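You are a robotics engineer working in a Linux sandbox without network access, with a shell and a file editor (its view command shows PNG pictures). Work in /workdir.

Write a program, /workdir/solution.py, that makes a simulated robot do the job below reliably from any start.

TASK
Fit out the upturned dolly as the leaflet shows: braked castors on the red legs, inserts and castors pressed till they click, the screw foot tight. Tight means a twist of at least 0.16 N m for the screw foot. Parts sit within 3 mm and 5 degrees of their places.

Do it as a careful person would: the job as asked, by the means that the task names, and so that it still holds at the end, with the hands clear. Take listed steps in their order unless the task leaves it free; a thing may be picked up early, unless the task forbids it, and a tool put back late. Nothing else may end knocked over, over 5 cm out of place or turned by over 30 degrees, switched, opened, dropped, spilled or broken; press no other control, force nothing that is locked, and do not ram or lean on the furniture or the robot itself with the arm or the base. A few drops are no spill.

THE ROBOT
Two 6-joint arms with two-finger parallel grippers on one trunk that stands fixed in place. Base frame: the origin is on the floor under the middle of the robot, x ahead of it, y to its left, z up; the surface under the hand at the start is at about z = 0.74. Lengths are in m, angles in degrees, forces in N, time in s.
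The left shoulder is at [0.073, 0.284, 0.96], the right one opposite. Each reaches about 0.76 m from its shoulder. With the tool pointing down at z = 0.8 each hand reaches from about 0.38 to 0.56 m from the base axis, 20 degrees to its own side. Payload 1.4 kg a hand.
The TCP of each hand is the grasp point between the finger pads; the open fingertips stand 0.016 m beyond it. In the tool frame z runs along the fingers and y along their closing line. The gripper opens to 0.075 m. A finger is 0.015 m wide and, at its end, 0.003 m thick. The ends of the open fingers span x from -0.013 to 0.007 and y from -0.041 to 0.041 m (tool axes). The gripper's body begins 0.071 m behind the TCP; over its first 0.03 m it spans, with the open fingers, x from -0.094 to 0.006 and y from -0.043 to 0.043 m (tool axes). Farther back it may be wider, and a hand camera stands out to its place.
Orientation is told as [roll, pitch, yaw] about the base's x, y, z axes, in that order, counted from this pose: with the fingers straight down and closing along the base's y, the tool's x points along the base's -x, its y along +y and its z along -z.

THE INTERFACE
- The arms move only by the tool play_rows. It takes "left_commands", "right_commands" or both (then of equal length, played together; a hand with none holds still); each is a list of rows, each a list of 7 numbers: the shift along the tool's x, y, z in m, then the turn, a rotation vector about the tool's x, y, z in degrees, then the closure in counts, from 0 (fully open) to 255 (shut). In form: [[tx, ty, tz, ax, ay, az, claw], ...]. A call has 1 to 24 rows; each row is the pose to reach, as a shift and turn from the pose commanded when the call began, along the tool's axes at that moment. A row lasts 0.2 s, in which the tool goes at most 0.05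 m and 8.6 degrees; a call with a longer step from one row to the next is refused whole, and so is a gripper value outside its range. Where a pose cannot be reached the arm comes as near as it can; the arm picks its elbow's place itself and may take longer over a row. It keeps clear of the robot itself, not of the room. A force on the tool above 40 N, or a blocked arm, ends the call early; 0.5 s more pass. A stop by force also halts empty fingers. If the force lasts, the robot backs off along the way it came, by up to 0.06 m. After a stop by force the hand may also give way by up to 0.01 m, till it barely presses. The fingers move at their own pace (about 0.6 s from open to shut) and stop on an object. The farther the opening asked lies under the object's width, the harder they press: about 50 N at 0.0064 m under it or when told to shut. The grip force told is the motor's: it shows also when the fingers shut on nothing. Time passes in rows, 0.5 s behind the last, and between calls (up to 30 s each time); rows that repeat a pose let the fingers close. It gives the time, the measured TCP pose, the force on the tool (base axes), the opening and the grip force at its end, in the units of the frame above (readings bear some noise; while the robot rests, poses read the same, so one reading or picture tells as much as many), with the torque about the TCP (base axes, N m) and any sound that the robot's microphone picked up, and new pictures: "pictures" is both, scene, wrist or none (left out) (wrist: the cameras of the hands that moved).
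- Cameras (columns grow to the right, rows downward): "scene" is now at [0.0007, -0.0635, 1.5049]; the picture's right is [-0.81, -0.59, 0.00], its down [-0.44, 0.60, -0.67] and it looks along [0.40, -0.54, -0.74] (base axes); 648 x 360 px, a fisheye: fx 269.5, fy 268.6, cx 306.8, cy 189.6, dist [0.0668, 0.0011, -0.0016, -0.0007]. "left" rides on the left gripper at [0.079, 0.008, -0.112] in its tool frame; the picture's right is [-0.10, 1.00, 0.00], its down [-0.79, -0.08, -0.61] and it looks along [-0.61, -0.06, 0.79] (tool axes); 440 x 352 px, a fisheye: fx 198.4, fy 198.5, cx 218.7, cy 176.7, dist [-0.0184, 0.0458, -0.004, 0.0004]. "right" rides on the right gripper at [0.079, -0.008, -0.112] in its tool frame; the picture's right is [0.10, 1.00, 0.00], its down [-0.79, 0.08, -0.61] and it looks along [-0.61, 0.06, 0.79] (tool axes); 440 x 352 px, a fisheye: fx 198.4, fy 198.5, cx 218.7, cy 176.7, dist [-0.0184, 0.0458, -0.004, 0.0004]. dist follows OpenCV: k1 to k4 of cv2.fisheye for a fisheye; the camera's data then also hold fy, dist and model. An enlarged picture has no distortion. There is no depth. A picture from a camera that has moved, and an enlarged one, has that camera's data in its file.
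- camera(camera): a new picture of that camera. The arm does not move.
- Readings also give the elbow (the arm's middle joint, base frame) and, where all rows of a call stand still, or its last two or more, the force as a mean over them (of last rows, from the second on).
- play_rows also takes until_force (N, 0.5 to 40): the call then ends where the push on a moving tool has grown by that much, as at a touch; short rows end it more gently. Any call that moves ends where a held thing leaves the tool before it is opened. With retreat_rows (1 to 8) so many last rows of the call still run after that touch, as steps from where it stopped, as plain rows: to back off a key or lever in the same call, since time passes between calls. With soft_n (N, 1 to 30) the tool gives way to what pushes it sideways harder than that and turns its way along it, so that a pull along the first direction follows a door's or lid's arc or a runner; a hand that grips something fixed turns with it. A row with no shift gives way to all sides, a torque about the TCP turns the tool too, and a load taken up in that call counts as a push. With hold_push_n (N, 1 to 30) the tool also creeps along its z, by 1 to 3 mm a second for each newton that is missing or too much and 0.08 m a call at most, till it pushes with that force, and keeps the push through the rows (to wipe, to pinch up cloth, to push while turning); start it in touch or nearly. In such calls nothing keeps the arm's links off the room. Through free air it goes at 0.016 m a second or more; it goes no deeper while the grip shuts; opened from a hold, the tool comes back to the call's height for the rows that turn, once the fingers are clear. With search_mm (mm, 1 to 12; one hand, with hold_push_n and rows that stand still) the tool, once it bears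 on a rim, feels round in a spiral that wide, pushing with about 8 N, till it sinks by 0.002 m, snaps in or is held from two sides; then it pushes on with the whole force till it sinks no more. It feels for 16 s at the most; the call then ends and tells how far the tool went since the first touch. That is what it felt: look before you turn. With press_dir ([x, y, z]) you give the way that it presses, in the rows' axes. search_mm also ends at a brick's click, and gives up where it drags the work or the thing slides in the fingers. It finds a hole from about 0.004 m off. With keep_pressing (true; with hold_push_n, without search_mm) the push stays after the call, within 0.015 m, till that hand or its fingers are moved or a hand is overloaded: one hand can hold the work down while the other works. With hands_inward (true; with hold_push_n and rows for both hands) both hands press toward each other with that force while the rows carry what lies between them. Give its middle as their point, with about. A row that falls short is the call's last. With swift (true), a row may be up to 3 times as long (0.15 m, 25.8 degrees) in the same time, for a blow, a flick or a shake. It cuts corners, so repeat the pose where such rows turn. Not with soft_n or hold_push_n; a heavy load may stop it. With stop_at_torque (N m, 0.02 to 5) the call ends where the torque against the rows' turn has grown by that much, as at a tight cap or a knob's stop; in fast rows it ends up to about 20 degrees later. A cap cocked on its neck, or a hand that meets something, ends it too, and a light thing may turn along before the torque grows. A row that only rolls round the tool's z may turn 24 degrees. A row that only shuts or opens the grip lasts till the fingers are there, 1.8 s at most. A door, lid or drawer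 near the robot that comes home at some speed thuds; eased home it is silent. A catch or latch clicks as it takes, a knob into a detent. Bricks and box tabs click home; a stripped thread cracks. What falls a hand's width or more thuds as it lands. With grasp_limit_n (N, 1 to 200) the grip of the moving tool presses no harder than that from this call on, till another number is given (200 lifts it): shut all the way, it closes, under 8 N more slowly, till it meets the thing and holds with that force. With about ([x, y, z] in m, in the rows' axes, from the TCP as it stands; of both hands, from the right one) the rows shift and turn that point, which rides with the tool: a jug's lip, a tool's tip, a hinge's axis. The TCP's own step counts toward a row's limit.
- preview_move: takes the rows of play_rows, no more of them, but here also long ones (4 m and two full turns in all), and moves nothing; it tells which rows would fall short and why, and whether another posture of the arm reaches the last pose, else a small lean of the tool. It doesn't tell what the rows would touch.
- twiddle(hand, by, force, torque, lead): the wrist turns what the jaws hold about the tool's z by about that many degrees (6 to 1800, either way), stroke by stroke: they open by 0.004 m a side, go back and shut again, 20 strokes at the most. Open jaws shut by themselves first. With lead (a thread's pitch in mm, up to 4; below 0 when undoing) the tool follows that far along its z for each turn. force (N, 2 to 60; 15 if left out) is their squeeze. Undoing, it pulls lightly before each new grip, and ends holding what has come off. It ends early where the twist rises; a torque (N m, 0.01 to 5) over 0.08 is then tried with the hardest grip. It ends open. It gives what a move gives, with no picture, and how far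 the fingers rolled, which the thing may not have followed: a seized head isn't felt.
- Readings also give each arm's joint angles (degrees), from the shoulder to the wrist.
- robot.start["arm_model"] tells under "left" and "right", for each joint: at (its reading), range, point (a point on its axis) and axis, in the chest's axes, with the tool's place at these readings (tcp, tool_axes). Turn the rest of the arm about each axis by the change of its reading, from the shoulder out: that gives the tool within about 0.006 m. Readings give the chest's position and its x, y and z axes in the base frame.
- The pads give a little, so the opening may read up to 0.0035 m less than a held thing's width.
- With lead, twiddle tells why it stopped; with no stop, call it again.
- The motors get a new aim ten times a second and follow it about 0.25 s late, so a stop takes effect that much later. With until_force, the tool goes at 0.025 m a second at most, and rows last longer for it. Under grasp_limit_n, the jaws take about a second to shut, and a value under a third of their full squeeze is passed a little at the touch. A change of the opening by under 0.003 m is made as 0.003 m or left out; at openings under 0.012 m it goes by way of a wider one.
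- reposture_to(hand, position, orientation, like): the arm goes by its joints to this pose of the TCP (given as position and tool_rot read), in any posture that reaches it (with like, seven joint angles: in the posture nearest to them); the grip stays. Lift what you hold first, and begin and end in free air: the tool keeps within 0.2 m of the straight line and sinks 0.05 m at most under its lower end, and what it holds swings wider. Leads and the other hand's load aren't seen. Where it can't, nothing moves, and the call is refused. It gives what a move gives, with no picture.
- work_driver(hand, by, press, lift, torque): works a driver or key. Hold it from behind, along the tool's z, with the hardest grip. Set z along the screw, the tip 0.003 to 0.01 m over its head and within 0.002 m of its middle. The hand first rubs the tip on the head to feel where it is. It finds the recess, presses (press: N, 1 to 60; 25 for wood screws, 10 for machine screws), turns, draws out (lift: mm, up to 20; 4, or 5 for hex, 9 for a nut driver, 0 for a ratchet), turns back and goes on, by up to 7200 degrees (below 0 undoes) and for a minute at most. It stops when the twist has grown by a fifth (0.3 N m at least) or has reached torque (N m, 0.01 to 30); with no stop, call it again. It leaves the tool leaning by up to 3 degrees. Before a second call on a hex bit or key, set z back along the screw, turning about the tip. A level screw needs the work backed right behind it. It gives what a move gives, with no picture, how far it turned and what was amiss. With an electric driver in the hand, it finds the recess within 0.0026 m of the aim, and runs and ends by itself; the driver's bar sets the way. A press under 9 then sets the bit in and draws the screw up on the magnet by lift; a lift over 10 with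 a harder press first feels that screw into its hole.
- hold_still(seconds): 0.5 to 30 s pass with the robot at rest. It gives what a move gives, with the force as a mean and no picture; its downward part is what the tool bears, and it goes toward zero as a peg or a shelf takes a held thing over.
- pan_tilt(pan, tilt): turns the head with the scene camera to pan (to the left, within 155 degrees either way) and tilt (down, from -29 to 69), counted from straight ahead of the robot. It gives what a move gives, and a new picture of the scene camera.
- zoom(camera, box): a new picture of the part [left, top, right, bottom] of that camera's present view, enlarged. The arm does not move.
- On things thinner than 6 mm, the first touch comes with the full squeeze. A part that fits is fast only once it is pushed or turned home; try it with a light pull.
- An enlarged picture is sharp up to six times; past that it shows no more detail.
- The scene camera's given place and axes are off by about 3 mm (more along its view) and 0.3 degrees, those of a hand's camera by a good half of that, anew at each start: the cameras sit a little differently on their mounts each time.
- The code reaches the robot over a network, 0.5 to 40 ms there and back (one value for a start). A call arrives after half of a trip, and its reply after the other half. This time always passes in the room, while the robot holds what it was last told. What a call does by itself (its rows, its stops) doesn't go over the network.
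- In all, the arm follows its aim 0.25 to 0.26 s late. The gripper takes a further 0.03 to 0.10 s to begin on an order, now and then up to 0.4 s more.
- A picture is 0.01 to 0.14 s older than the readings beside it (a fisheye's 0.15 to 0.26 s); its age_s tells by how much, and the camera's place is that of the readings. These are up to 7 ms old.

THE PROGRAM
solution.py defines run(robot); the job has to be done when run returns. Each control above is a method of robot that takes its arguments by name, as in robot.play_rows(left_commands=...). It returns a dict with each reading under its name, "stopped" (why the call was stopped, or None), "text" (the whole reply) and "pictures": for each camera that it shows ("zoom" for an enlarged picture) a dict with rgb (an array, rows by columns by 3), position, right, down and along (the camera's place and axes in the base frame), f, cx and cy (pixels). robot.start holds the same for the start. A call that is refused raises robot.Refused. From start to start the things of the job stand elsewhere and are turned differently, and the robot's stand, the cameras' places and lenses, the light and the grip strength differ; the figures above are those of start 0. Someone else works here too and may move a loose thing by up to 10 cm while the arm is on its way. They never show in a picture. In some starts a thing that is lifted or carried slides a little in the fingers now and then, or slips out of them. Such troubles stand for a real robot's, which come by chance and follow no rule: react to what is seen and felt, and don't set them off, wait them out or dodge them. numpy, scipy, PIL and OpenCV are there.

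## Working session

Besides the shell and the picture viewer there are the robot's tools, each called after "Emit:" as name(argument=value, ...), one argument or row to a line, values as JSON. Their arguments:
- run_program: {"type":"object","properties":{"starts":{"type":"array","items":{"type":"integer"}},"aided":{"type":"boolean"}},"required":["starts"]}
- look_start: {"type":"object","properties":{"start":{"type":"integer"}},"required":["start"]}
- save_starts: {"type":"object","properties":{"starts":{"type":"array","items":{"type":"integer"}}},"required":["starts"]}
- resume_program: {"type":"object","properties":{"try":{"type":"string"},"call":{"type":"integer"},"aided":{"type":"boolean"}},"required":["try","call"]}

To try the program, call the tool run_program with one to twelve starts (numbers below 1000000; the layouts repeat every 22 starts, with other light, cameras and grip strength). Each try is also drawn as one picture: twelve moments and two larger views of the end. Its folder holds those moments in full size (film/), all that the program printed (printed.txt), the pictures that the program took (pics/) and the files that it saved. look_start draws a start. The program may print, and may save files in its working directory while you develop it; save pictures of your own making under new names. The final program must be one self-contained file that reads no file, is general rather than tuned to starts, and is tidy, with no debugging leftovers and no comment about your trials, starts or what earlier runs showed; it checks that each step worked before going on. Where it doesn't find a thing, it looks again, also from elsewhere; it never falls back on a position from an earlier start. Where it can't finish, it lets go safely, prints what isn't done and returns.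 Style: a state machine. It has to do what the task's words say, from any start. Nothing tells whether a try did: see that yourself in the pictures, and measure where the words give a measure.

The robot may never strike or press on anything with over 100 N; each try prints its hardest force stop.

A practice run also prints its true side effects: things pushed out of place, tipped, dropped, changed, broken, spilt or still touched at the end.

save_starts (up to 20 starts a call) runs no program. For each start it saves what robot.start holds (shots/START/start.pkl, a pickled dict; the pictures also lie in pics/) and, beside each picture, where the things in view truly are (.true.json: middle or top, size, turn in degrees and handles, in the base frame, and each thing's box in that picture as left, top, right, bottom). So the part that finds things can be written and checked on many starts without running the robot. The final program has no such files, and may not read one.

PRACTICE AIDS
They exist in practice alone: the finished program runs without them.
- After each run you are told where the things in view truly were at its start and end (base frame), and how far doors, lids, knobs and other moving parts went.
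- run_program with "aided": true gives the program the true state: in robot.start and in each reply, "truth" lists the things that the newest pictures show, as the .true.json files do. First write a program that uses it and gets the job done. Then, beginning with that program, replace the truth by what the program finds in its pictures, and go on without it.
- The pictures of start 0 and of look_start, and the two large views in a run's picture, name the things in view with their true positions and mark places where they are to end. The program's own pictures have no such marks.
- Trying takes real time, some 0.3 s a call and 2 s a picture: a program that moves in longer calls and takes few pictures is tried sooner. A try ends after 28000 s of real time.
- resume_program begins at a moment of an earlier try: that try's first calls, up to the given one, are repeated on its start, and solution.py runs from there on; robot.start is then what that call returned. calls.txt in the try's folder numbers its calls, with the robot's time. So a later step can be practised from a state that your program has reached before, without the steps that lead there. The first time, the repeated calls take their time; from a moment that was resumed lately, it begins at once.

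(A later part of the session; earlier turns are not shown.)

```bash
cd /workdir; cat src/d_things.py src/g_hand.py
```

```text
# ---------------------------------------------------------------- the things of the job (sizes in mm)
# A part's origin is where it bears on its seat, and it goes in along its -z.

I = np.eye(4)
RAIL_END, RAIL_Y, LEG_X, LEG_TOP, BOSS_TOP, TUBE = 160, 90, 122, 65, 55, 12.5
RACK_TOP, RACK_SLOTS = 30, (-124, -62, 0, 62, 124)


def at(x=0.0, y=0.0, z=0.0):
    return shift(x * MM, y * MM, z * MM)


def sections(*rows):
    """Sections of a body from rows of (z, half width, corner radius), or of (z, radius) where it is round."""
    return [tuple(np.array(v) * MM for v in (row[0], row[1], row[-1])) for row in rows]


def box(x, y, z, T=I):
    """A box for the collision checks, from its extents: its pose and half sizes."""
    low, high = np.array([x, y, z], float).T
    return T @ at(*(low + high) / 2), (high - low) / 2 * MM


def dolly_shape():
    shape, tube = Shape(3 * MM, gloss=0.55), (TUBE, 3.6)
    for sy in (-1, 1):
        shape.body(at(0, sy * RAIL_Y, TUBE) @ turn(Y, 90), sections((-RAIL_END, *tube), (RAIL_END, *tube)), "blue",
                   ends=(False, False))
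        for sx in (-1, 1):
            end = at(sx * RAIL_END, sy * RAIL_Y, TUBE) @ turn(Y, 90 * sx)
            shape.mouth(end, 10.5 * MM, 0.8 * MM, "light", "light")
            points, normals, tangents = section(TUBE * MM, 3.5 * MM, shape.spacing)
            shape.edge(end, points, tangents, normals, Z, 0, None, "blue")
            top = normals @ end[2, :3] > 0.9
            shape.edge(end, points[top], tangents[top], normals[top], Z, 0, "blue")
            leg = at(sx * LEG_X, sy * RAIL_Y)
            shape.body(leg, sections((2 * TUBE, TUBE, 2.3), (LEG_TOP, TUBE, 2.3)), "red" if sx > 0 else "blue",
                       ends=(False, True))
            shape.mouth(leg @ at(z=LEG_TOP), 10.5 * MM, 0.8 * MM, "light", "light")
    for x in (-75, 0, 75):
        shape.body(at(x, 0, TUBE) @ turn(X, 90), sections((-74.5, *tube), (74.5, *tube)), "blue", ends=(False, False))
    shape.body(I, sections((2 * TUBE, 10.5), (BOSS_TOP, 10.5)), "light", ends=(False, True))
    return shape.mouth(at(z=BOSS_TOP), 5 * MM, 5 * MM, "light", "light")


def buffer_shape():
    shape = Shape(1 * MM)
    shape.body(I, sections((-14, 8.6, 2), (-10, 10.4, 2), (0, 10.4, 2)), "black", ends=(True, False))
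    return shape.body(I, sections((0, 12.45, 1.5), (13.5, 12.45, 1.5), (16, 9.85, 1.5)), "black")


def foot_shape():
    shape = Shape(1.5 * MM)
    shape.body(I, sections((-20, 4), (-18, 5), (0, 5)), "steel", ends=(True, False))
    shape.body(I, sections((0, 8.2), (6, 8.2)), "steel")
    shape.body(I, sections((6, 5), (54, 5)), "steel", ends=(False, False))
    shape.solids.append(Solid(prism(sections((54.3, 19.2), (65.7, 19.2)))))
    angle = np.arange(96)[:, None] * np.pi / 48
    lobes = (20 + 0.75 * np.cos(8 * angle)) * (X * np.cos(angle) + Y * np.sin(angle)) * MM
    tangents = unit(np.roll(lobes, -1, 0) - np.roll(lobes, 1, 0))
    shape.edge(at(z=66), lobes, tangents, Z, np.cross(tangents, Z), 0, "black", "light")
    shape.edge(at(z=54), lobes, tangents, np.cross(tangents, Z), -Z, 0, "black")
    return shape


def ring_shape():
    shape = Shape(1.5 * MM)
    shape.body(I, sections((0, 25), (3, 28), (13, 28), (16, 25)), "yellow", creases={2: "light"},
               hole=sections((-1, 13.85, 1), (17, 13.85, 1)))
    for face in (at(z=14.4), at(z=1.6) @ turn(X, 180)):
        shape.mouth(face, 13.15 * MM, 2.2 * MM, "yellow", "light", flare=1)
    return shape


def insert_shape():
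    shape = Shape(1 * MM)
    shape.body(I, sections((-21, 9.1, 1), (-19, 10.3, 1), (0, 10.3, 1)), "white", ends=(True, False))
    shape.body(I, sections((0, 12.5, 1.9), (10, 12.5, 1.9), (11, 11.5, 1.9)), "white",
               hole=sections((-1, 6.5), (13, 6.5)))
    return shape.mouth(at(z=9.3), 5.7 * MM, 5.7 * MM, "light", "light", flare=1)


def castor_shape(braked):
    shape = Shape(1.5 * MM)
    shape.body(I, sections((-22, 4), (-20, 5), (0, 5)), "steel", ends=(True, False))
    shape.body(I, sections((0, 18), (10, 18), (12, 16)), "steel", creases={1: "steel", 2: "steel"})
    wheel = at(14.3, 0, 42) @ turn(X, 90)
    shape.body(wheel, sections((-9, 22), (-6, 25), (6, 25), (9, 22)), "grey")
    fork = np.array([(-16, 11), (17, 11), (23.8, 42), (19.3, 49.2), (9.3, 49.2), (4.8, 42)]) * MM
    for side, y in ((0, 13), (180, -11.3)):
        shape.body(wheel @ turn(X, side), sections((8, 15.2), (9.3, 15.2)), "light", ends=(False, True),
                   creases={1: "light"})
        shape.plate(at(y=y) @ turn(X, 90), fork, 1.7 * MM, "steel")
    if braked:
        shape.body(at(45.5, 0, 17) @ turn(Y, 77), sections((-28, (2, 10.5), 1), (0, (2, 10.5), 1)), "red",
                   ends=(False, True))
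    return shape


def finger_shape():
    """The outlines of the wide open fingers, in the tool's frame."""
    shape = Shape(1.5 * MM)
    outer = np.array([(7, 41.05, 14), (7, 43.15, 2), (7, 45.25, -10), (7, 53.55, -30)])
    inner = np.array([(6, 36.95, 15), (-8, 38.15, 15), (-20, 38.45, 2), (-34, 39.65, -12), (-50, 40.95, -28)])
    tip = np.array([(7, 38, 16.6), (7, 40.5, 16.6)])
    for side in (-1, 1):
        for line, faces in ((outer, (X, side * Y)), (inner, (-side * Y, unit(Z - X / 2))), (tip, (X, Z))):
            points = line * (1, side, 1) * MM
                shape.line(I, a, b, *faces, 0, "black")
    return shape


def pinch(T, tilt):
    """The tool's pose with its pads on T's z axis, leaning by tilt, and its lowest corner at T's level."""
    leaning = turn(Y, -tilt) @ pose(axes=FLIPPED) @ at(z=-12)
    corners = carry(leaning, np.array([(7, 0, 16), (-8, 0, 16)]) * MM)
    return T @ shift(z=-corners[:, 2].min()) @ leaning


def upright_grips(level, yaws, tilts, width, T=I):
    """Grips as (pose of the tool in the part's frame, width between the pads)."""
    return [(T @ pinch(at(z=level) @ turn(Z, yaw), tilt), width) for yaw in yaws for tilt in tilts]


def edge_grips(behind, width):
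    """Grips on a lying buffer with the fingers' straight edge so far behind its shoulder."""
    grips = []
    for side, tilt in itertools.product(SQUARE, (-20, -10, 0, 10, 20, 30, 40)):
        grip = pinch(at(z=-9 + max(tilt, 0) / 4), tilt)
        (x0, _, z0), (x1, _, z1) = carry(grip, np.array([(7, 0, 16), (7, 0, -20)]) * MM)
        edge = min(x0, np.interp(TUBE * MM, (z0, z1), (x0, x1)))
        grips.append((turn(Z, side) @ turn(Y, -90) @ shift(behind * MM - edge) @ grip, width))
    return grips


def turning_grips():
    """Grips on a lying buffer from every side, by which it can be laid down anew."""
    return [grip for side in SQUARE for x, yaws, width in ((6, (0,), 25), (8, (180,), 25), (1, (90, 270), 30))
            for grip in upright_grips(-8, yaws, (0, 15, 30, 40, 47), width, turn(Z, side) @ turn(Y, -90) @ at(x))]


class Kind:
    """A sort of thing: its looks, its bulk, and for a part how it lies, is held and goes in.

    Pokes are like grips, with the fingertips behind the part to push it home."""

    def __init__(self, name, shape, colour, boxes, rests=(I,), turns=(0,), grips=(), pokes=(), depth=0, squeeze=200,
                 soft=False, clicks=False, likeness=0.7, solidity=0.0):
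        self.name, self.shape, self.colour, self.boxes, self.rests = name, shape, colour, boxes, rests
        self.turns = np.array([turn(Z, angle) for angle in turns])
        self.grips, self.widths = np.array([g[0] for g in grips]), np.array([g[1] for g in grips]) * MM
        self.pokes, self.poke_widths = np.array([g[0] for g in pokes]), np.array([g[1] for g in pokes]) * MM
        self.depth, self.squeeze, self.soft, self.clicks, self.likeness = depth * MM, squeeze, soft, clicks, likeness
        self.solidity = solidity
        grid = np.array(list(itertools.product((-1, 0, 1), repeat=3)))
        self.points = np.vstack([carry(T, half * grid) for T, half in boxes])
        self.middle = (self.points.min(0) + self.points.max(0)) / 2
        self.radius = np.linalg.norm(self.points - self.middle, axis=1).max()

    def balls(self, T=I):
        return np.pad(carry(T, self.points), ((0, 0), (0, 1)))


def castor_kind(name, braked):
    boxes = [box((-5, 5), (-5, 5), (-22, 0)), box((-18, 18), (-18, 18), (0, 12)), box((-13, 24), (-15, 15), (12, 49)),
             box((-10, 39), (-9, 9), (32, 52)), box((-3, 31), (-9, 9), (20, 66))]
    return Kind(name, castor_shape(braked), "grey", boxes + [box((18, 46), (-11, 11), (9, 19))] * braked, rests=[],
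                grips=upright_grips(31, (90, 270), (-15, 0, 15, 30, 45), 50, at(14.3)),
                pokes=upright_grips(66.5, (0, 180), (0,), 4, at(14.3)), depth=22, clicks=True, likeness=0.58)


SQUARE = (0, 90, 180, 270)
WIDE = (-TUBE, TUBE)
DOLLY = Kind("dolly", dolly_shape(), "blue",
             [box((-RAIL_END, RAIL_END), WIDE, (0, 25), at(y=y)) for y in (-RAIL_Y, RAIL_Y)]
             + [box(WIDE, (-RAIL_Y, RAIL_Y), (0, 25), at(x)) for x in (-75, 0, 75)]
             + [box(WIDE, WIDE, (0, LEG_TOP), at(x, y)) for x in (-LEG_X, LEG_X) for y in (-RAIL_Y, RAIL_Y)]
             + [box((-11, 11), (-11, 11), (0, BOSS_TOP))],
             grips=[g for x in (-75, 75) for g in upright_grips(7, (90, 270), (0,), 25, at(x))], likeness=0.55)
RACK = Kind("rack", Shape(4 * MM).body(I, sections((0, (33, 153), 0.5), (RACK_TOP, (33, 153), 0.5)), "wood"), "wood",
            [box((-33, 33), (-153, 153), (0, RACK_TOP))], turns=(0, 180), likeness=0.33)
LEAFLET = Kind("leaflet", Shape(8 * MM).plate(turn(Y, -60), np.array([(0, -210), (297, -210), (297, 210), (0, 210)]) * MM,
                                              0.5 * MM, "paper"), "white",
               [box((0, 297), (-210, 210), (-30, 2), turn(Y, -60))], likeness=0.55)
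BUFFER = Kind("end buffer", buffer_shape(), "black", [box(WIDE, WIDE, (0, 16)), box((-10, 10), (-10, 10), (-14, 0))],
              rests=[at(z=TUBE) @ turn(Y, 90)], turns=SQUARE, grips=edge_grips(2.5, 25) + turning_grips(),
              pokes=edge_grips(16, 13), depth=14, squeeze=20, soft=True, solidity=0.75)
FOOT = Kind("screw foot", foot_shape(), "black",
            [box((-5, 5), (-5, 5), (-20, 0)), box((-8, 8), (-8, 8), (0, 54)), box((-19, 19), (-19, 19), (54, 66))],
            rests=[], turns=range(0, 360, 45), grips=upright_grips(50, range(0, 360, 45), (0,), 42), depth=20,
            squeeze=20, likeness=0.58)
RING = Kind("bumper ring", ring_shape(), "yellow",
            [box((-26, 26), (-11, 11), (0, 16), turn(Z, angle)) for angle in (0, 45, 90, 135)], turns=SQUARE,
            grips=upright_grips(3, range(0, 360, 15), (0, 15, 30, 40), 56),
            pokes=upright_grips(16, SQUARE, (0,), 36), depth=40, squeeze=7, soft=True, solidity=0.6)
INSERT = Kind("leg insert", insert_shape(), "white", [box(WIDE, WIDE, (0, 11)), box((-10, 10), (-10, 10), (-21, 0))],
              rests=[at(z=21)], turns=SQUARE, grips=upright_grips(4.5, SQUARE, (-15, 0, 15, 30, 45), 25),
              pokes=upright_grips(11, SQUARE, (0,), 15), depth=21, clicks=True, solidity=0.25)
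PLAIN, BRAKED = castor_kind("plain castor", False), castor_kind("braked castor", True)
PARTS = (FOOT, PLAIN, BRAKED, RING, INSERT, BUFFER)
FINGERS = finger_shape()


class Thing:
    """A thing on the table; a part that has been fitted has a seat. It is sure once the hand's camera has seen it."""

    def __init__(self, kind, T):
        self.kind, self.T, self.seat, self.sure = kind, T, None, False

    def middle(self):
        return carry(self.T, self.kind.middle)

    def solids(self):
        return [solid.moved(self.T, 1.5 * MM) for solid in self.kind.shape.solids]


class Seat:
    """A place on the dolly that takes a part."""

    def __init__(self, kind, T, where):
        self.kind, self.T, self.where = kind, T, where
        self.part, self.fast, self.done = None, False, False    # fast: the part has clicked or is tight


def leaflet_steps():
    """The seats in the dolly's frame (red legs toward +x), step by step as the leaflet shows them."""
    corners = [(sx, sy, f"{'red' if sx > 0 else 'blue'} corner {k + 1}") for sx in (-1, 1)
               for k, sy in enumerate((-1, 1))]

    def on_legs(kind, z, ends=(-1, 1)):
        return [Seat(kind, at(sx * LEG_X, sy * RAIL_Y, z), where) for sx, sy, where in corners if sx in ends]

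    def in_rails(end):
        return [Seat(BUFFER, at(sx * RAIL_END, sy * RAIL_Y, TUBE) @ turn(Y, 90 * sx), where)
                for sx, sy, where in corners if sx == end]

    return [in_rails(1), in_rails(-1), [Seat(FOOT, at(z=BOSS_TOP), "middle boss")], on_legs(RING, 2 * TUBE),
            on_legs(INSERT, LEG_TOP), on_legs(PLAIN, LEG_TOP + 11, (-1,)), on_legs(BRAKED, LEG_TOP + 11, (1,))]


# ---------------------------------------------------------------- the working hand

MARGIN = 0.014       # room kept round the hand on its way
STAND_OFF = 0.05     # from where the hand looks at a part before it takes it
PAD_GIVE = 0.0015    # by which the opening reads less than a held thing's width


class Trouble(Exception):
    """A step did not go as it should."""


def eased(a, b):
    """Joint aims from a to b that start and end gently."""
    count = int(np.abs((b - a) * (1.4, 1.4, 1.2, 1, 1, 1)).max() / 5.2) + 2
    return list(a + (b - a) * (1 - np.cos(np.linspace(0, np.pi, count + 1)[1:, None])) / 2)


def line_between(A, B, step):
    """Poses on the straight way from A to B, at most step metres and 6 degrees apart."""
    move = to_step(inverse(A) @ B)
    count = int(max(np.linalg.norm(move[:3]) / step, np.linalg.norm(move[3:]) / DEG / 6)) + 1
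    return np.array([A @ to_pose(move * k / count) for k in range(1, count + 1)])


def zoom_on(robot, name, picture, camera, point, radius):
    """An enlarged picture of a ball in space, from a camera at a pose whose lens is that of the picture."""
    view = View(picture, camera)
    distance = np.linalg.norm(point - camera[:3, 3])
    half = min(max(view.focal[0] * np.arctan(radius / distance), 37), view.size.min() / 2)
    middle = np.clip(view.pixels(np.asarray(point)), half, view.size - half)
    return robot.zoom(camera=name, box=[int(v) for v in np.r_[middle - half, middle + half]])["pictures"]["zoom"]


class Hand:
    """The right hand with its camera, moved by where it truly is."""

    def __init__(self, robot):
        self.robot, self.arm = robot, Arm(robot, "right")
        self.model = Calibration(self.arm)
        self.part = self.hold = None    # what it holds, and that part's pose in the tool's frame
        self.span = 0.0                 # the held part's width between the pads
        self.bias = np.zeros(6)         # what the aims have to add for the joints to rest where they should
        self.chance = np.random.default_rng(0)

    def tool(self):
        return self.model.tool()

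    def solids(self):
        return hand_solids(self.tool(), self.arm.width)

    def balls(self):
        balls = hand_balls(round(self.arm.width, 3))
        return balls if self.part is None else np.r_[balls, self.part.kind.balls(self.hold)]

    def load(self):
        """The held part, where it is now."""
        self.part.T = self.tool() @ self.hold
        return self.part

    def has(self, span):
        """Whether the fingers have stopped on something of about that width."""
        return -0.006 < self.arm.width + PAD_GIVE - span < 0.004

    def load_shape(self):
        """The held part's shape as the grip squashes it."""
        kind = self.part.kind
        ratio = min((self.arm.width + PAD_GIVE) / self.span, 1.0)
        return kind.shape.squashed(self.hold[1, :3], ratio) if kind.soft else kind.shape

    def zoom(self, point, radius):
        lens = self.robot.start["pictures"]["right"]
        picture = zoom_on(self.robot, "right", lens, self.model.camera(), point, radius)
        return View(picture, self.model.camera())

    def wide_view(self):
        return View(self.robot.camera(camera="right")["pictures"]["right"], self.model.camera())

    def room(self, poses):
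        return joint_room(self.model.joints(poses))

    def joints(self, poses):
        q = self.model.joints(poses)
        if np.min(joint_room(q)) < 0.5:
            raise Trouble("a pose is out of reach")
        return q

    def play(self, aims, **options):
        reply = self.arm.play(aims, **options)
        if reply["stopped"]:
            self.arm.anchor()
            raise Trouble(f"the arm was stopped ({reply['stopped']})")
        return reply

    def fingers(self, opening, limit=200):
        self.arm.claw = float(255 * (1 - min(opening, OPENING) / OPENING))
        self.play([self.arm.aim] * (4 if limit == 200 else 7), grasp_limit_n=limit)

    def line_to(self, T, step):
        return self.joints(line_between(self.model.tool(self.arm.aim - self.bias), T, step)) + self.bias

    def glide(self, T, step=0.01):
        """Moves the tool along a straight line, and lets it come to rest."""
        aims = list(self.line_to(T, step))
        self.play(aims + 2 * aims[-1:])

    def settle(self, T, within=0.4 * MM):
        """Glides to a pose in free air and works off what the joints' friction and sag leave."""
        q, way = self.joints(T), list(self.line_to(T, 0.01))
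        for attempt in range(7):
            self.play(way + shaken(q + self.bias))
            way = []
            if apart(self.tool(), T)[0] < within + 0.15 * MM * attempt:
                break
            self.bias = np.clip(self.bias + 0.6 * (q - self.arm.q), -2 * FRICTION, 2 * FRICTION)

    def creep(self, poses, point=None, force=0):
        """Goes through poses with a tremor that frees the joints, and presses at a point with a force."""
        q = self.joints(poses)
        if point is not None:
            q = q + SERVO_GIVE * joint_torques(self.model.links(q), point, force)
        return self.play(q + self.bias + TREMOR * (-1) ** np.arange(len(q))[:, None])

    def route(self, goal, space):
        """Corners of a way through joint space to the goal that keeps clear of everything, or None."""
        start, balls = self.arm.aim, self.balls()
        ends = self.model.tool(np.array([start, goal]))
        end_room = space.clearance(ends, balls)
        for attempt in range(400):
            lifts = self.chance.normal(0, (0.3, 1, 0.7, 0.7, 0.2, 0.5), (2, 6)) * min(attempt / 3 + 4, 22)
            lifts[:, 1] = -np.abs(lifts[:, 1])
            corners = ([start, goal] if attempt == 0 else [start, (start + goal) / 2 + lifts[0], goal] if attempt % 3 == 1
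                       else [start, start + lifts[0], goal + lifts[1], goal])
            path = np.vstack([np.linspace(a, b, int(np.abs(b - a).max() / 1.5) + 2) for a, b in zip(corners, corners[1:])])
            if joint_room(path).min() < min(2, joint_room(start)):
                continue
            tools = self.model.tool(path)
            gone = np.linalg.norm(tools[:, None, :3, 3] - ends[:, :3, 3], axis=-1)
            if np.all(space.clearance(tools, balls) >= np.minimum((end_room + 0.25 * gone).min(1) - MM, MARGIN)):
                return corners
        return None

    def travel(self, goal, space):
        """Takes the hand to a pose, or to joint angles, round whatever stands in the way."""
        corners = self.route(self.joints(goal) if goal.ndim == 2 else goal, space)
        if corners is None:
            raise Trouble("no free way for the hand")
        aims = [q for a, b in zip(corners, corners[1:]) for q in eased(a, b)]
        self.play(aims + 2 * aims[-1:])

    def reach_for(self, T, opening, space):
        """Travels to a pose, to stand there with that opening; the fingers stay the narrower way meanwhile."""
        if opening < self.arm.width:
            self.fingers(opening)
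        self.travel(T, space)
        if opening > self.arm.width + 2 * MM:
            self.fingers(opening)

    def let_go(self, opening):
        """Stops pushing, opens the fingers and draws them back along their length."""
        T, self.part = self.tool(), None
        self.play(list(np.linspace(self.arm.aim, self.arm.q + self.bias, 3)[1:]))
        self.fingers(opening)
        self.glide(T @ shift(z=-STAND_OFF))

    def rise(self, space):
        """Lifts the hand out from among the things, straight up or back along the fingers."""
        T = self.tool()
        if space.clearance(T[None], self.balls())[0] < MARGIN:
            ways = np.array([[pose(k * way) @ T for k in (0.01, 0.025, STAND_OFF)] for way in (-T[:3, 2], Z)])
            worth = [space.clearance(way, self.balls()).sum() - (self.room(way).min() < 1) for way in ways]
            self.glide(ways[np.argmax(worth), -1])

    def viewpoints(self, point, distance, space):
        """Free poses from which the camera faces a point, the most comfortable first."""
        bearing = np.arctan2(*(point - self.arm.base[:3, 3])[1::-1]) / DEG
        options = sorted(itertools.product((0, -25, 25, -55, 55, -85, 85), (0, 10, 20, 30, 40, -10, -20), (1, 0.8, 0.6)),
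                         key=lambda o: abs(o[0]) / 2 + abs(o[1]) + 70 * (1 - o[2]))
        poses = np.array([pose(point) @ turn(Z, bearing) @ turn(Y, -tilt) @ turn(Z, swing)
                          @ pose(axes=FLIPPED) @ shift(-0.02, 0, -distance * share) for swing, tilt, share in options])
        poses = poses[self.room(poses) > 5]
        return poses[space.clearance(poses, self.balls()) > MARGIN]

    def find_fingers(self, views):
        """Corrects the camera's given place on the hand by where the wide open fingers show in its views."""
        lever = adjoint(self.arm.mount)
        prior = np.linalg.inv(lever @ np.linalg.inv(belief(2.0, 0.15)) @ lever.T)
        fit = fit_shape(FINGERS, I, [view.taken_from(self.arm.mount) for view in views], prior, (5, 3, 2, 1, 0.7))
        if fit.good(0.45, 60):
            self.arm.mount = inverse(fit.T) @ self.arm.mount
```

```bash
cd /workdir; cat src/c_arm.py src/e_space.py src/f_find.py
```

```text
# ---------------------------------------------------------------- the arm

LINKS = np.array([(0, 0, 0), (0.02, 0, 0), (0, 0, 0.264), (-0.06, 0, 0.245), (0, 0, 0.074), (0, 0, 0)])
TOOL = np.array([0.044, 0, 0.1663])
JOINT_AXES = (2, 1, 1, 1, 0, 2)
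JOINT_LOW = np.array([-148.0, -88, 2, -88, -88, -118])
JOINT_HIGH = np.array([148.0, 118, 175, 88, 88, 118])
STRAIGHT = np.arctan2(-LINKS[3, 0], LINKS[3, 2]) / DEG           # the elbow's reading with the arm outstretched
MASSES = ((1, 1.4, (0, 0, 0.132)), (2, 1.0, (-0.03, 0, 0.122)), (3, 0.8, (0, 0, 0)), (5, 0.8, (0, 0, 0.066)))
SERVO_GIVE = 1 / (np.array([80.0, 80, 80, 10, 10, 10]) * DEG)    # degrees per N m
FRICTION = np.array([0.2, 0.5, 0.5, 0.38, 0.25, 0.3])            # degrees that a joint trails its aim
TREMOR = FRICTION * (1, 1, -1, 1, 1, 1)
FLIPPED = np.diag([-1.0, 1, -1])
OPENING = 0.075


def link_poses(q):
    """Poses of the six links and the tool in the arm's own frame, for one set of joint angles or many."""
    q = np.asarray(q, float) * DEG
    T, poses = np.eye(4), []
    for k, axis in enumerate(JOINT_AXES):
        joint = np.broadcast_to(pose(LINKS[k]), q.shape[:-1] + (4, 4)).copy()
        a, b = (axis + 1) % 3, (axis + 2) % 3
        joint[..., a, a] = joint[..., b, b] = np.cos(q[..., k])
        joint[..., b, a] = np.sin(q[..., k])
        joint[..., a, b] = -joint[..., b, a]
        T = T @ joint
        poses.append(T)
    return poses + [T @ pose(TOOL)]


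def joint_angles(T):
    """Joint angles for tool poses in the arm's own frame; NaN where the arm is too short."""
    axes = T[..., :3, :3]
    wrist = T[..., :3, 3] - axes @ TOOL
    out = unit(wrist * (1, 1, 0))
    pitch = np.arctan2(dot(axes[..., 2], out), axes[..., 2, 2]) % (2 * np.pi)
    reach = dot(wrist, out) - LINKS[1, 0] - LINKS[4, 2] * np.sin(pitch)
    rise = wrist[..., 2] - LINKS[4, 2] * np.cos(pitch)
    upper, fore = np.linalg.norm(LINKS[2:4], axis=1)
    cosine = (reach ** 2 + rise ** 2 - upper ** 2 - fore ** 2) / (2 * upper * fore)
    bend = np.arccos(np.where(np.abs(cosine) <= 1, cosine, np.nan))
    shoulder = np.arctan2(reach, rise) - np.arctan2(fore * np.sin(bend), upper + fore * np.cos(bend))
    elbow = bend + STRAIGHT * DEG
    ahead = out * np.cos(pitch)[..., None] - Z * np.sin(pitch)[..., None]
    return np.stack([np.arctan2(out[..., 1], out[..., 0]), shoulder, elbow, pitch - shoulder - elbow,
                     -np.arcsin(np.clip(dot(axes[..., 2], np.cross(Z, out)), -1, 1)),
                     -np.arctan2(dot(axes[..., 1], ahead), dot(axes[..., 0], ahead))], -1) / DEG


def joint_room(q):
    """Degrees left to the nearest joint limit, negative beyond; 2.5 mm of spare reach count as a degree."""
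    spare = 129 * (1 - np.cos((q[..., 2] - STRAIGHT) * DEG))
    room = np.minimum(np.minimum(q - JOINT_LOW, JOINT_HIGH - q).min(-1), (spare - 0.5) / 2.5)
    return np.nan_to_num(room, nan=-90.0)


def joint_torques(poses, point, force, last=5):
    """Torques that a force at a point on link number last puts on the joints."""
    return np.stack([dot(poses[k][..., :3, axis], np.cross(point - poses[k][..., :3, 3], force)) * (k <= last)
                     for k, axis in enumerate(JOINT_AXES)], -1)


def weight_torques(q):
    poses = link_poses(q)
    return sum(joint_torques(poses, (poses[k] @ (*centre, 1))[..., :3], -9.81 * mass * Z, k)
               for k, mass, centre in MASSES)


def shaken(q):
    """Aims that swing round q less and less, which leaves no joint stuck to one side by its friction."""
    return [q + swing * TREMOR for swing in (1.4, -1.2, 1.0, -0.8, 0.6, 0.0)]


class Arm:
    """One arm as its motors know it: readings, and the aim that the rows are counted from."""

    def __init__(self, robot, side):
        self.robot, self.side, self.claw, self.clicked = robot, side, 0.0, False
        self.chest = pose(robot.start["chest position"], squared(np.array(robot.start["chest axes"]).T))
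        self.base = self.chest @ shift(0.06, 0.3 if side == "left" else -0.3)
        self.note(robot.start)
        self.aim = self.q
        self.mount = inverse(self.reading) @ camera_pose(robot.start["pictures"][side])

    def note(self, reply):
        self.reply = reply
        axes = Rotation.from_euler("xyz", reply[self.side + "_tool_rot"], degrees=True).as_matrix() @ FLIPPED
        self.reading = pose(reply[self.side + "_position"], axes)
        self.q = joint_angles(inverse(self.base) @ self.reading)
        self.width = reply[self.side + "_width"]
        self.twist = reply[self.side + "_ft_torque"][2]
        self.force = np.array(reply[self.side + "_ft_force"])
        self.clicked |= any(line.startswith("heard") and ("snap" in line or "click" in line)
                            for line in reply.get("text", "").splitlines())
        return reply

    def anchor(self, q=None):
        """Gives the arm an aim in absolute terms, after a call that has shifted it by an unknown amount."""
        self.aim = self.q if q is None else q
        T = self.base @ link_poses(self.aim)[-1]
        angles = Rotation.from_matrix(T[:3, :3] @ FLIPPED).as_euler("xyz", degrees=True)
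        self.note(self.robot.reposture_to(hand=self.side, position=T[:3, 3].tolist(), orientation=angles.tolist()))

    def play(self, aims, **options):
        """Plays one row for each set of joint angles, with more rows between those that lie too far apart."""
        path = [self.aim]
        for q in aims:
            distance, angle = apart(*link_poses([path[-1], q])[-1])
            path += list(np.linspace(path[-1], q, int(max(distance / 0.046, angle / 8.2)) + 2)[1:])
        for k in range(1, len(path), 21):
            part = path[k:k + 21]
            steps = [to_step(T) for T in inverse(link_poses(self.aim)[-1]) @ link_poses(part)[-1]]
            rows = [[*map(float, s[:3]), *map(float, s[3:] / DEG), self.claw] for s in steps]
            if k + 21 < len(path):
                reply = self.robot.play_rows(**{self.side + "_commands": rows}, **{**options, "pictures": "none"})
            else:
                reply = self.robot.play_rows(**{self.side + "_commands": rows}, **options)
            self.aim = part[-1]
            if self.note(reply)["stopped"]:
                break
        return self.reply


class Calibration:
    """Where the hand and its camera truly are, and the dolly: a Kalman filter fed with views of the dolly.

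    The state holds the joints' zero errors and their sag under load, the errors of the arm's base and of the
    camera's mount, and the dolly's place and heading."""

    SPREAD = np.r_[0.7, 0.6, 0.6, 2.5, 2.0, 2.5, 0.02, 0.05, 0.1, 0.4, 0.4, 0.4,
                   np.array([12, 8, 5]) * MM, np.array([0.2, 0.3, 0.05]) * DEG,
                   np.full(3, 0.6 * MM), np.full(3, 0.2 * DEG), 5 * MM, 5 * MM, 0.4]

    def __init__(self, arm):
        self.arm = arm
        self.state = np.r_[np.zeros(6), 0.05, 0.04, 0.1, 0.8, 1.2, 0.8, np.zeros(15)]
        self.doubt = np.diag(self.SPREAD ** 2)

    def put_dolly(self, T, mm, degrees):
        """Allows for the dolly having been moved to about that pose."""
        self.state[-3:] = T[0, 3], T[1, 3], heading(T)
        self.doubt[-3:, -3:] += np.diag([mm * MM, mm * MM, degrees]) ** 2

    def base(self, state=None):
        return self.arm.base @ to_pose((self.state if state is None else state)[12:18])

    def links(self, q, state=None):
        state = self.state if state is None else state
        return [self.base(state) @ T for T in link_poses(q + state[:6] + state[6:12] * weight_torques(q))]

    def tool(self, q=None, state=None):
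        return self.links(self.arm.q if q is None else q, state)[-1]

    def mount(self, state=None):
        return self.arm.mount @ to_pose((self.state if state is None else state)[18:24])

    def camera(self, q=None, state=None):
        return self.tool(q, state) @ self.mount(state)

    def dolly(self, state=None):
        x, y, angle = (self.state if state is None else state)[-3:]
        return shift(x, y, TABLE) @ turn(Z, angle)

    def joints(self, T):
        """The readings at which the tool truly has these poses."""
        true = q = joint_angles(inverse(self.base()) @ T)
        for _ in range(2):
            q = true - self.state[:6] - self.state[6:12] * weight_torques(q)
        return q

    def _slopes(self, q, state):
        """How a view's pose of the dolly changes with the state, and the scatter that the state leaves open."""
        nudges = np.diag(self.SPREAD * 1e-3)
        back = inverse(self.dolly(state)) @ self.camera(q, state)
        slopes = np.column_stack([to_step(back @ inverse(self.camera(q, state + n)) @ self.dolly(state + n))
                                  for n in nudges]) / nudges.diagonal()
        lever = adjoint(back @ inverse(self.mount()))
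        return slopes, lever @ np.linalg.inv(belief(0.4, 0.12)) @ lever.T

    def dolly_belief(self, q):
        slopes, scatter = self._slopes(q, self.state)
        return np.linalg.inv(slopes @ self.doubt @ slopes.T + scatter)

    def surprise(self, q, seen, information):
        """How far a view's pose of the dolly lies off the expected one, in squared standard deviations."""
        miss = to_step(inverse(self.dolly()) @ self.camera(q) @ seen)
        spread = np.linalg.inv(self.dolly_belief(q)) + np.linalg.inv(information / 4 + belief(50, 20))
        return miss @ np.linalg.solve(spread, miss)

    def learn(self, q, seen, information):
        """Takes in the dolly's pose as the camera saw it at the readings q."""
        state = self.state
        for _ in range(3):
            slopes, scatter = self._slopes(q, state)
            scatter = scatter + np.linalg.inv(information / 4 + belief(50, 20))
            gain = self.doubt @ slopes.T @ np.linalg.inv(slopes @ self.doubt @ slopes.T + scatter)
            miss = to_step(inverse(self.dolly(state)) @ self.camera(q, state) @ seen)
            state = self.state + gain @ (miss + slopes @ (state - self.state))
        self.state, self.doubt = state, self.doubt - gain @ slopes @ self.doubt


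# ---------------------------------------------------------------- room for the hand

FINGER_SECTIONS = np.array([(16, -8, 3), (-12, -34, 8), (-30, -52, 16), (-52, -94, 25), (-74, -94, 29)], float)
HAND_BALLS = np.array([(x, y, z, 2) for x in np.linspace(-92, 5, 6) for y in np.linspace(-46, 46, 5) for z in (-62, -96)]
                      + [(-44, 0, z, 34) for z in (-120, -160, -200, -240)]
                      + [(79, -8, -112, 26), (40, -4, -120, 22)]) * MM
TRUNK = Kind("trunk", None, None, [box((-200, 165), (-440, 440), (-300, -110)), box((-10, 125), (-365, -235), (-110, 90))])


@functools.lru_cache(None)
def hand_balls(opening):
    """Centres and radii of balls that cover the hand, in the tool's frame."""
    points = []
    for z in (16, 9, 0, -10, -20, -31, -42, -52, -63, -74):
        back, thickness = (np.interp(-z, -FINGER_SECTIONS[:, 0], FINGER_SECTIONS[:, k]) for k in (1, 2))
        splay = (16 - z) * 0.06
        points += [(x, side * (opening / MM / 2 + y), z, 0) for x in np.linspace(back, 7, int(-back / 14) + 3)
                   for side in (-1, 1) for y in (splay, thickness)]
    return np.r_[np.array(points) * MM, HAND_BALLS]


def hand_solids(T, opening):
    """What the hand hides from a camera."""
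    parts = [[(x, side * (opening / MM / 2 + y), z) for z, back, thickness in rows for x in (back, 7)
              for y in (0, thickness)] for side in (-1, 1) for rows in (FINGER_SECTIONS[:2], FINGER_SECTIONS[1:])]
    parts += [list(itertools.product((-94, 7), (-48, 48), (-98, -60))),
              list(itertools.product((-75, -13), (-31, 31), (-220, -90)))]
    return [Solid(np.array(corners) * MM, grow=1.2 * MM).moved(T) for corners in parts]


class Space:
    """The boxes that the hand has to keep clear of."""

    def __init__(self, things, table=True):
        boxes = [(thing.T @ T, half) for thing in things for T, half in thing.kind.boxes]
        self.boxes = [(inverse(T).astype(np.float32), half.astype(np.float32)) for T, half in boxes]
        self.middles = np.array([T[:3, 3] for T, _ in boxes]).reshape(-1, 3)
        self.extents = np.array([np.abs(T[:3, :3]) @ half for T, half in boxes]).reshape(-1, 3)
        self.floor = TABLE if table else 0.0

    def clearance(self, poses, balls, most=0.02):
        """For each pose, the least distance from the boxes and the table of balls that ride with it."""
        points = (balls[:, :3] @ np.swapaxes(poses[:, :3, :3], 1, 2) + poses[:, None, :3, 3]).astype(np.float32)
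        low, high = (points - balls[:, 3:]).min(1)[:, None], (points + balls[:, 3:]).max(1)[:, None]
        least = np.minimum(low[:, 0, 2] - self.floor, most)
        close = (np.abs((low + high) / 2 - self.middles) - (high - low) / 2 - self.extents).max(-1) < most
        for k in np.flatnonzero(close.any(0)):
            (back, half), near = self.boxes[k], close[:, k]
            beyond = np.abs(carry(back, points[near])) - half
            outside = np.maximum(beyond, 0)
            distance = np.sqrt(dot(outside, outside)) + np.minimum(beyond.max(-1), 0) - balls[:, 3]
            least[near] = np.minimum(least[near], distance.min(1))
        return least


class Bench:
    """What is known to stand on the table, and the seats on the dolly."""

    def __init__(self, chest):
        self.trunk, self.dolly, self.things = Thing(TRUNK, chest), None, []
        self.steps = leaflet_steps()

    def seats(self):
        return [seat for step in self.steps for seat in step]

    def of(self, kind):
        return [thing for thing in self.things if thing.kind is kind]

    def loose(self, *kinds):
        return [thing for thing in self.things if thing.kind in (kinds or PARTS) and thing.seat is None]

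    def forget(self, things):
        gone = list(things)
        self.things = [thing for thing in self.things if thing not in gone]

    def work(self):
        """The dolly with the parts that it has so far."""
        return [self.dolly] + [thing for thing in self.things if thing.seat is not None]

    def move_dolly(self, T):
        change = T @ inverse(self.dolly.T)
        for thing in self.work():
            thing.T = T if thing is self.dolly else change @ thing.T

    def solids(self, *but):
        return [solid for thing in self.things if thing not in but for solid in thing.solids()]

    def space(self, *but, table=True):
        return Space([thing for thing in self.things + [self.trunk] if thing not in but], table)


# ---------------------------------------------------------------- finding things

CELL = 0.003
GROUND = np.stack(np.meshgrid(np.arange(0.12, 0.85, CELL), np.arange(-0.95, 0.25, CELL), TABLE), -1)[:, :, 0]

# Tests on the logarithms of red, green and blue, taken against the table's.
COLOURS = {"blue": lambda r, g, b: b - r > 0.75,
           "yellow": lambda r, g, b: (g - b > 0.55) & (g > -0.5),
           "black": lambda r, g, b: (r < -0.75) & (g < -0.55) & (b - r < 0.75),
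           "white": lambda r, g, b: (b > 0.3) & (g > 0.1),
           "grey": lambda r, g, b: (b - r > 0.28) & (b - r < 0.75) & (g > -0.7) & (g < 0.2),
           "wood": lambda r, g, b: (r - b > 0.12) & (g < -0.15) & (r - g < 0.5)}


def hidden(view, points, blockers, depth=1.2):
    """Which points have a blocker before them, or behind them within so many times their distance."""
    eye = view.camera[:3, 3]
    return np.any([solid.first_hit(eye, points - eye) < depth for solid in blockers] + [np.zeros(len(points))], axis=0)


def table_tone(view, blockers):
    """The logarithms of the table's colour in a view, or None if too little of it shows."""
    bare = GROUND[::3, ::3].reshape(-1, 3)
    bare = bare[view.shows(view.pixels(bare)) & (np.abs(bare[:, :2] - (0.4, -0.38)) < (0.2, 0.45)).all(1)]
    bare = bare[~hidden(view, bare, blockers)]
    return np.median(np.log(view.sample(view.pixels(bare)[None], 1.0)[0] + 6), axis=0) if len(bare) > 30 else None


def coloured(kind, view, pixels, tone):
    return COLOURS[kind.colour](*np.moveaxis(np.log(view.sample(pixels, 1.0) + 6) - tone, -1, 0)) & view.shows(pixels)


def convincing(kind, fit, view, tone):
    """Whether a fit has found most of a part's whole outline, with the part's colour inside it."""
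    _, pixels, normals, _ = kind.shape.outline(fit.T, view, [])
    filled = coloured(kind, view, (pixels - 3 * normals)[None], tone).mean()
    return fit.found > max(0.66 * len(pixels), 75) and filled >= kind.solidity


def colour_spots(kind, view, height, blockers, tone):
    """Places at that height where a patch of the kind's colour and size lies in plain sight, the likeliest first."""
    points = GROUND + Z * (height - TABLE)
    mask = coloured(kind, view, view.pixels(points), tone)
    mask[mask] = ~hidden(view, points[mask], blockers)
    size = 0.45 * kind.radius / CELL
    inner, outer = (cv2.GaussianBlur(mask.astype(np.float32), (0, 0), size * k, borderType=cv2.BORDER_CONSTANT)
                    for k in (1, 2))
    worth = inner - outer
    peaks = (worth == maximum_filter(worth, int(3 * size))) & (worth > 0.04)
    return points[peaks][np.argsort(-worth[peaks])]


def lying_belief(T, across, height, tilt, spin):
    """Information on the pose T of a thing that lies on the table, in the thing's own axes."""
    axes = np.kron(np.eye(2), T[:3, :3])
    return axes.T @ belief((across, across, height), (tilt, tilt, spin)) @ axes


def poses_about(kind, place):
    """The ways a thing of that kind can lie with its middle over a place."""
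    step = 15 if kind.radius < 0.1 else 6
    poses = []
    for rest in kind.rests:
        period = 360 // len(kind.turns) if abs(rest[2, 2]) > 0.99 else 360
        middle = carry(rest, kind.middle)
        poses += [shift(place[0], place[1], TABLE) @ turn(Z, yaw) @ shift(-middle[0], -middle[1]) @ rest
                  for yaw in range(0, period, step)]
    return poses


def spun(thing):
    """A thing's pose, turned about the upright through its middle in all the ways that look different."""
    period = 360 // len(thing.kind.turns) if abs(thing.T[2, 2]) > 0.9 else 360
    return [pose(thing.middle()) @ turn(Z, yaw) @ pose(-thing.middle()) @ thing.T for yaw in range(0, period, 15)]


def levelled(view, T, height):
    """The pose moved along the line of sight to a known height."""
    return pose(view.at_height(view.pixels(T[:3, 3]), height), T[:3, :3])


def nearest_turn(kind, T, like):
    return min(T @ kind.turns, key=lambda other: apart(other, like)[1])


def locate(kind, guesses, view, blockers, reach):
    """The best fit of a thing within reach mm of one of the guessed poses; None if nothing like it is there."""
    slack = kind.radius / MM * (7 if kind.radius < 0.1 else 3) * DEG
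    slid = []
    for T in guesses:
        score, swung = slide_to_match(kind.shape, T, view, blockers, reach, slack / 2)
        before, after = carry(T, kind.middle), carry(swung, kind.middle)
        slid.append((score, pose(view.at_height(view.pixels(after), before[2]) - before) @ T))
    slid.sort(key=lambda entry: -entry[0])
    reaches = [r for r in (16, 10, 6, 4) if r < 2 * slack] + [3, 2, 1.2, 0.8]
    fits = [fit_shape(kind.shape, T, [view], lying_belief(T, reach, 0.8 * slack, 0.1 * slack, 15), reaches, blockers)
            for score, T in slid[:4] if score > max(0.25, 0.8 * slid[0][0])]
    return max((fit for fit in fits if fit.good(0.33)), key=Fit.worth, default=None)


def search(kind, view, blockers, count):
    """Up to count things of a kind that lie on the table and are not among the blockers."""
    found, tone = [], table_tone(view, blockers)
    if tone is None:
        return found
    for place in colour_spots(kind, view, TABLE + carry(kind.rests[0], kind.middle)[2], blockers, tone)[:count + 5]:
        others = list(blockers) + [solid for thing in found for solid in thing.solids()]
        if len(found) < count and not hidden(view, place[None], others[len(blockers):])[0]:
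            fit = locate(kind, poses_about(kind, place), view, others, min(0.55 * kind.radius / MM, 70))
            if fit and fit.good(kind.likeness) and (kind not in PARTS or convincing(kind, fit, view, tone)):
                found.append(Thing(kind, levelled(view, fit.T, TABLE + kind.rests[0][2, 3])))
    return found


def search_rack(rack, view, blockers):
    """The castors and the foot that stand in the rack's holes."""
    found = []
    for y in RACK_SLOTS:
        slot = rack.T @ at(0, y, RACK_TOP)
        if any(solid.distance(carry(slot, Z * 0.02)) < 0.01 for solid in blockers):
            continue
        fits = [(locate(kind, [slot @ turn(Z, yaw) for yaw in yaws], view, blockers, 8), kind)
                for kind, yaws in ((PLAIN, range(0, 360, 15)), (FOOT, (0, 15, 30)))]
        fits = [(fit.share, fit.T, kind) for fit, kind in fits if fit and fit.good(kind.likeness)]
        if fits:
            _, T, kind = max(fits, key=lambda entry: entry[0])
            kind = castor_sort(T, view, blockers) if kind is PLAIN else kind
            if kind is not None:
                found.append(Thing(kind, levelled(view, T, slot[2, 3] + (2 * MM if kind is FOOT else 0))))
    return found


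def castor_sort(T, view, blockers):
    """Braked or plain, by the red pedal; None if the pedal's place does not show."""
    points = carry(T, np.array(list(itertools.product((28, 32, 36, 40, 44), (-9, -6, -3, 0, 3, 6, 9), (16,)))) * MM)
    points = points[~hidden(view, points, list(blockers) + Thing(PLAIN, T).solids(), 1.0)]
    if len(points) < 4:
        return None
    red, green, _ = np.log(view.sample(view.pixels(points)[None], 0.6)[0] + 6).T
    return BRAKED if np.mean(red - green > 0.6) > 0.25 else PLAIN
```

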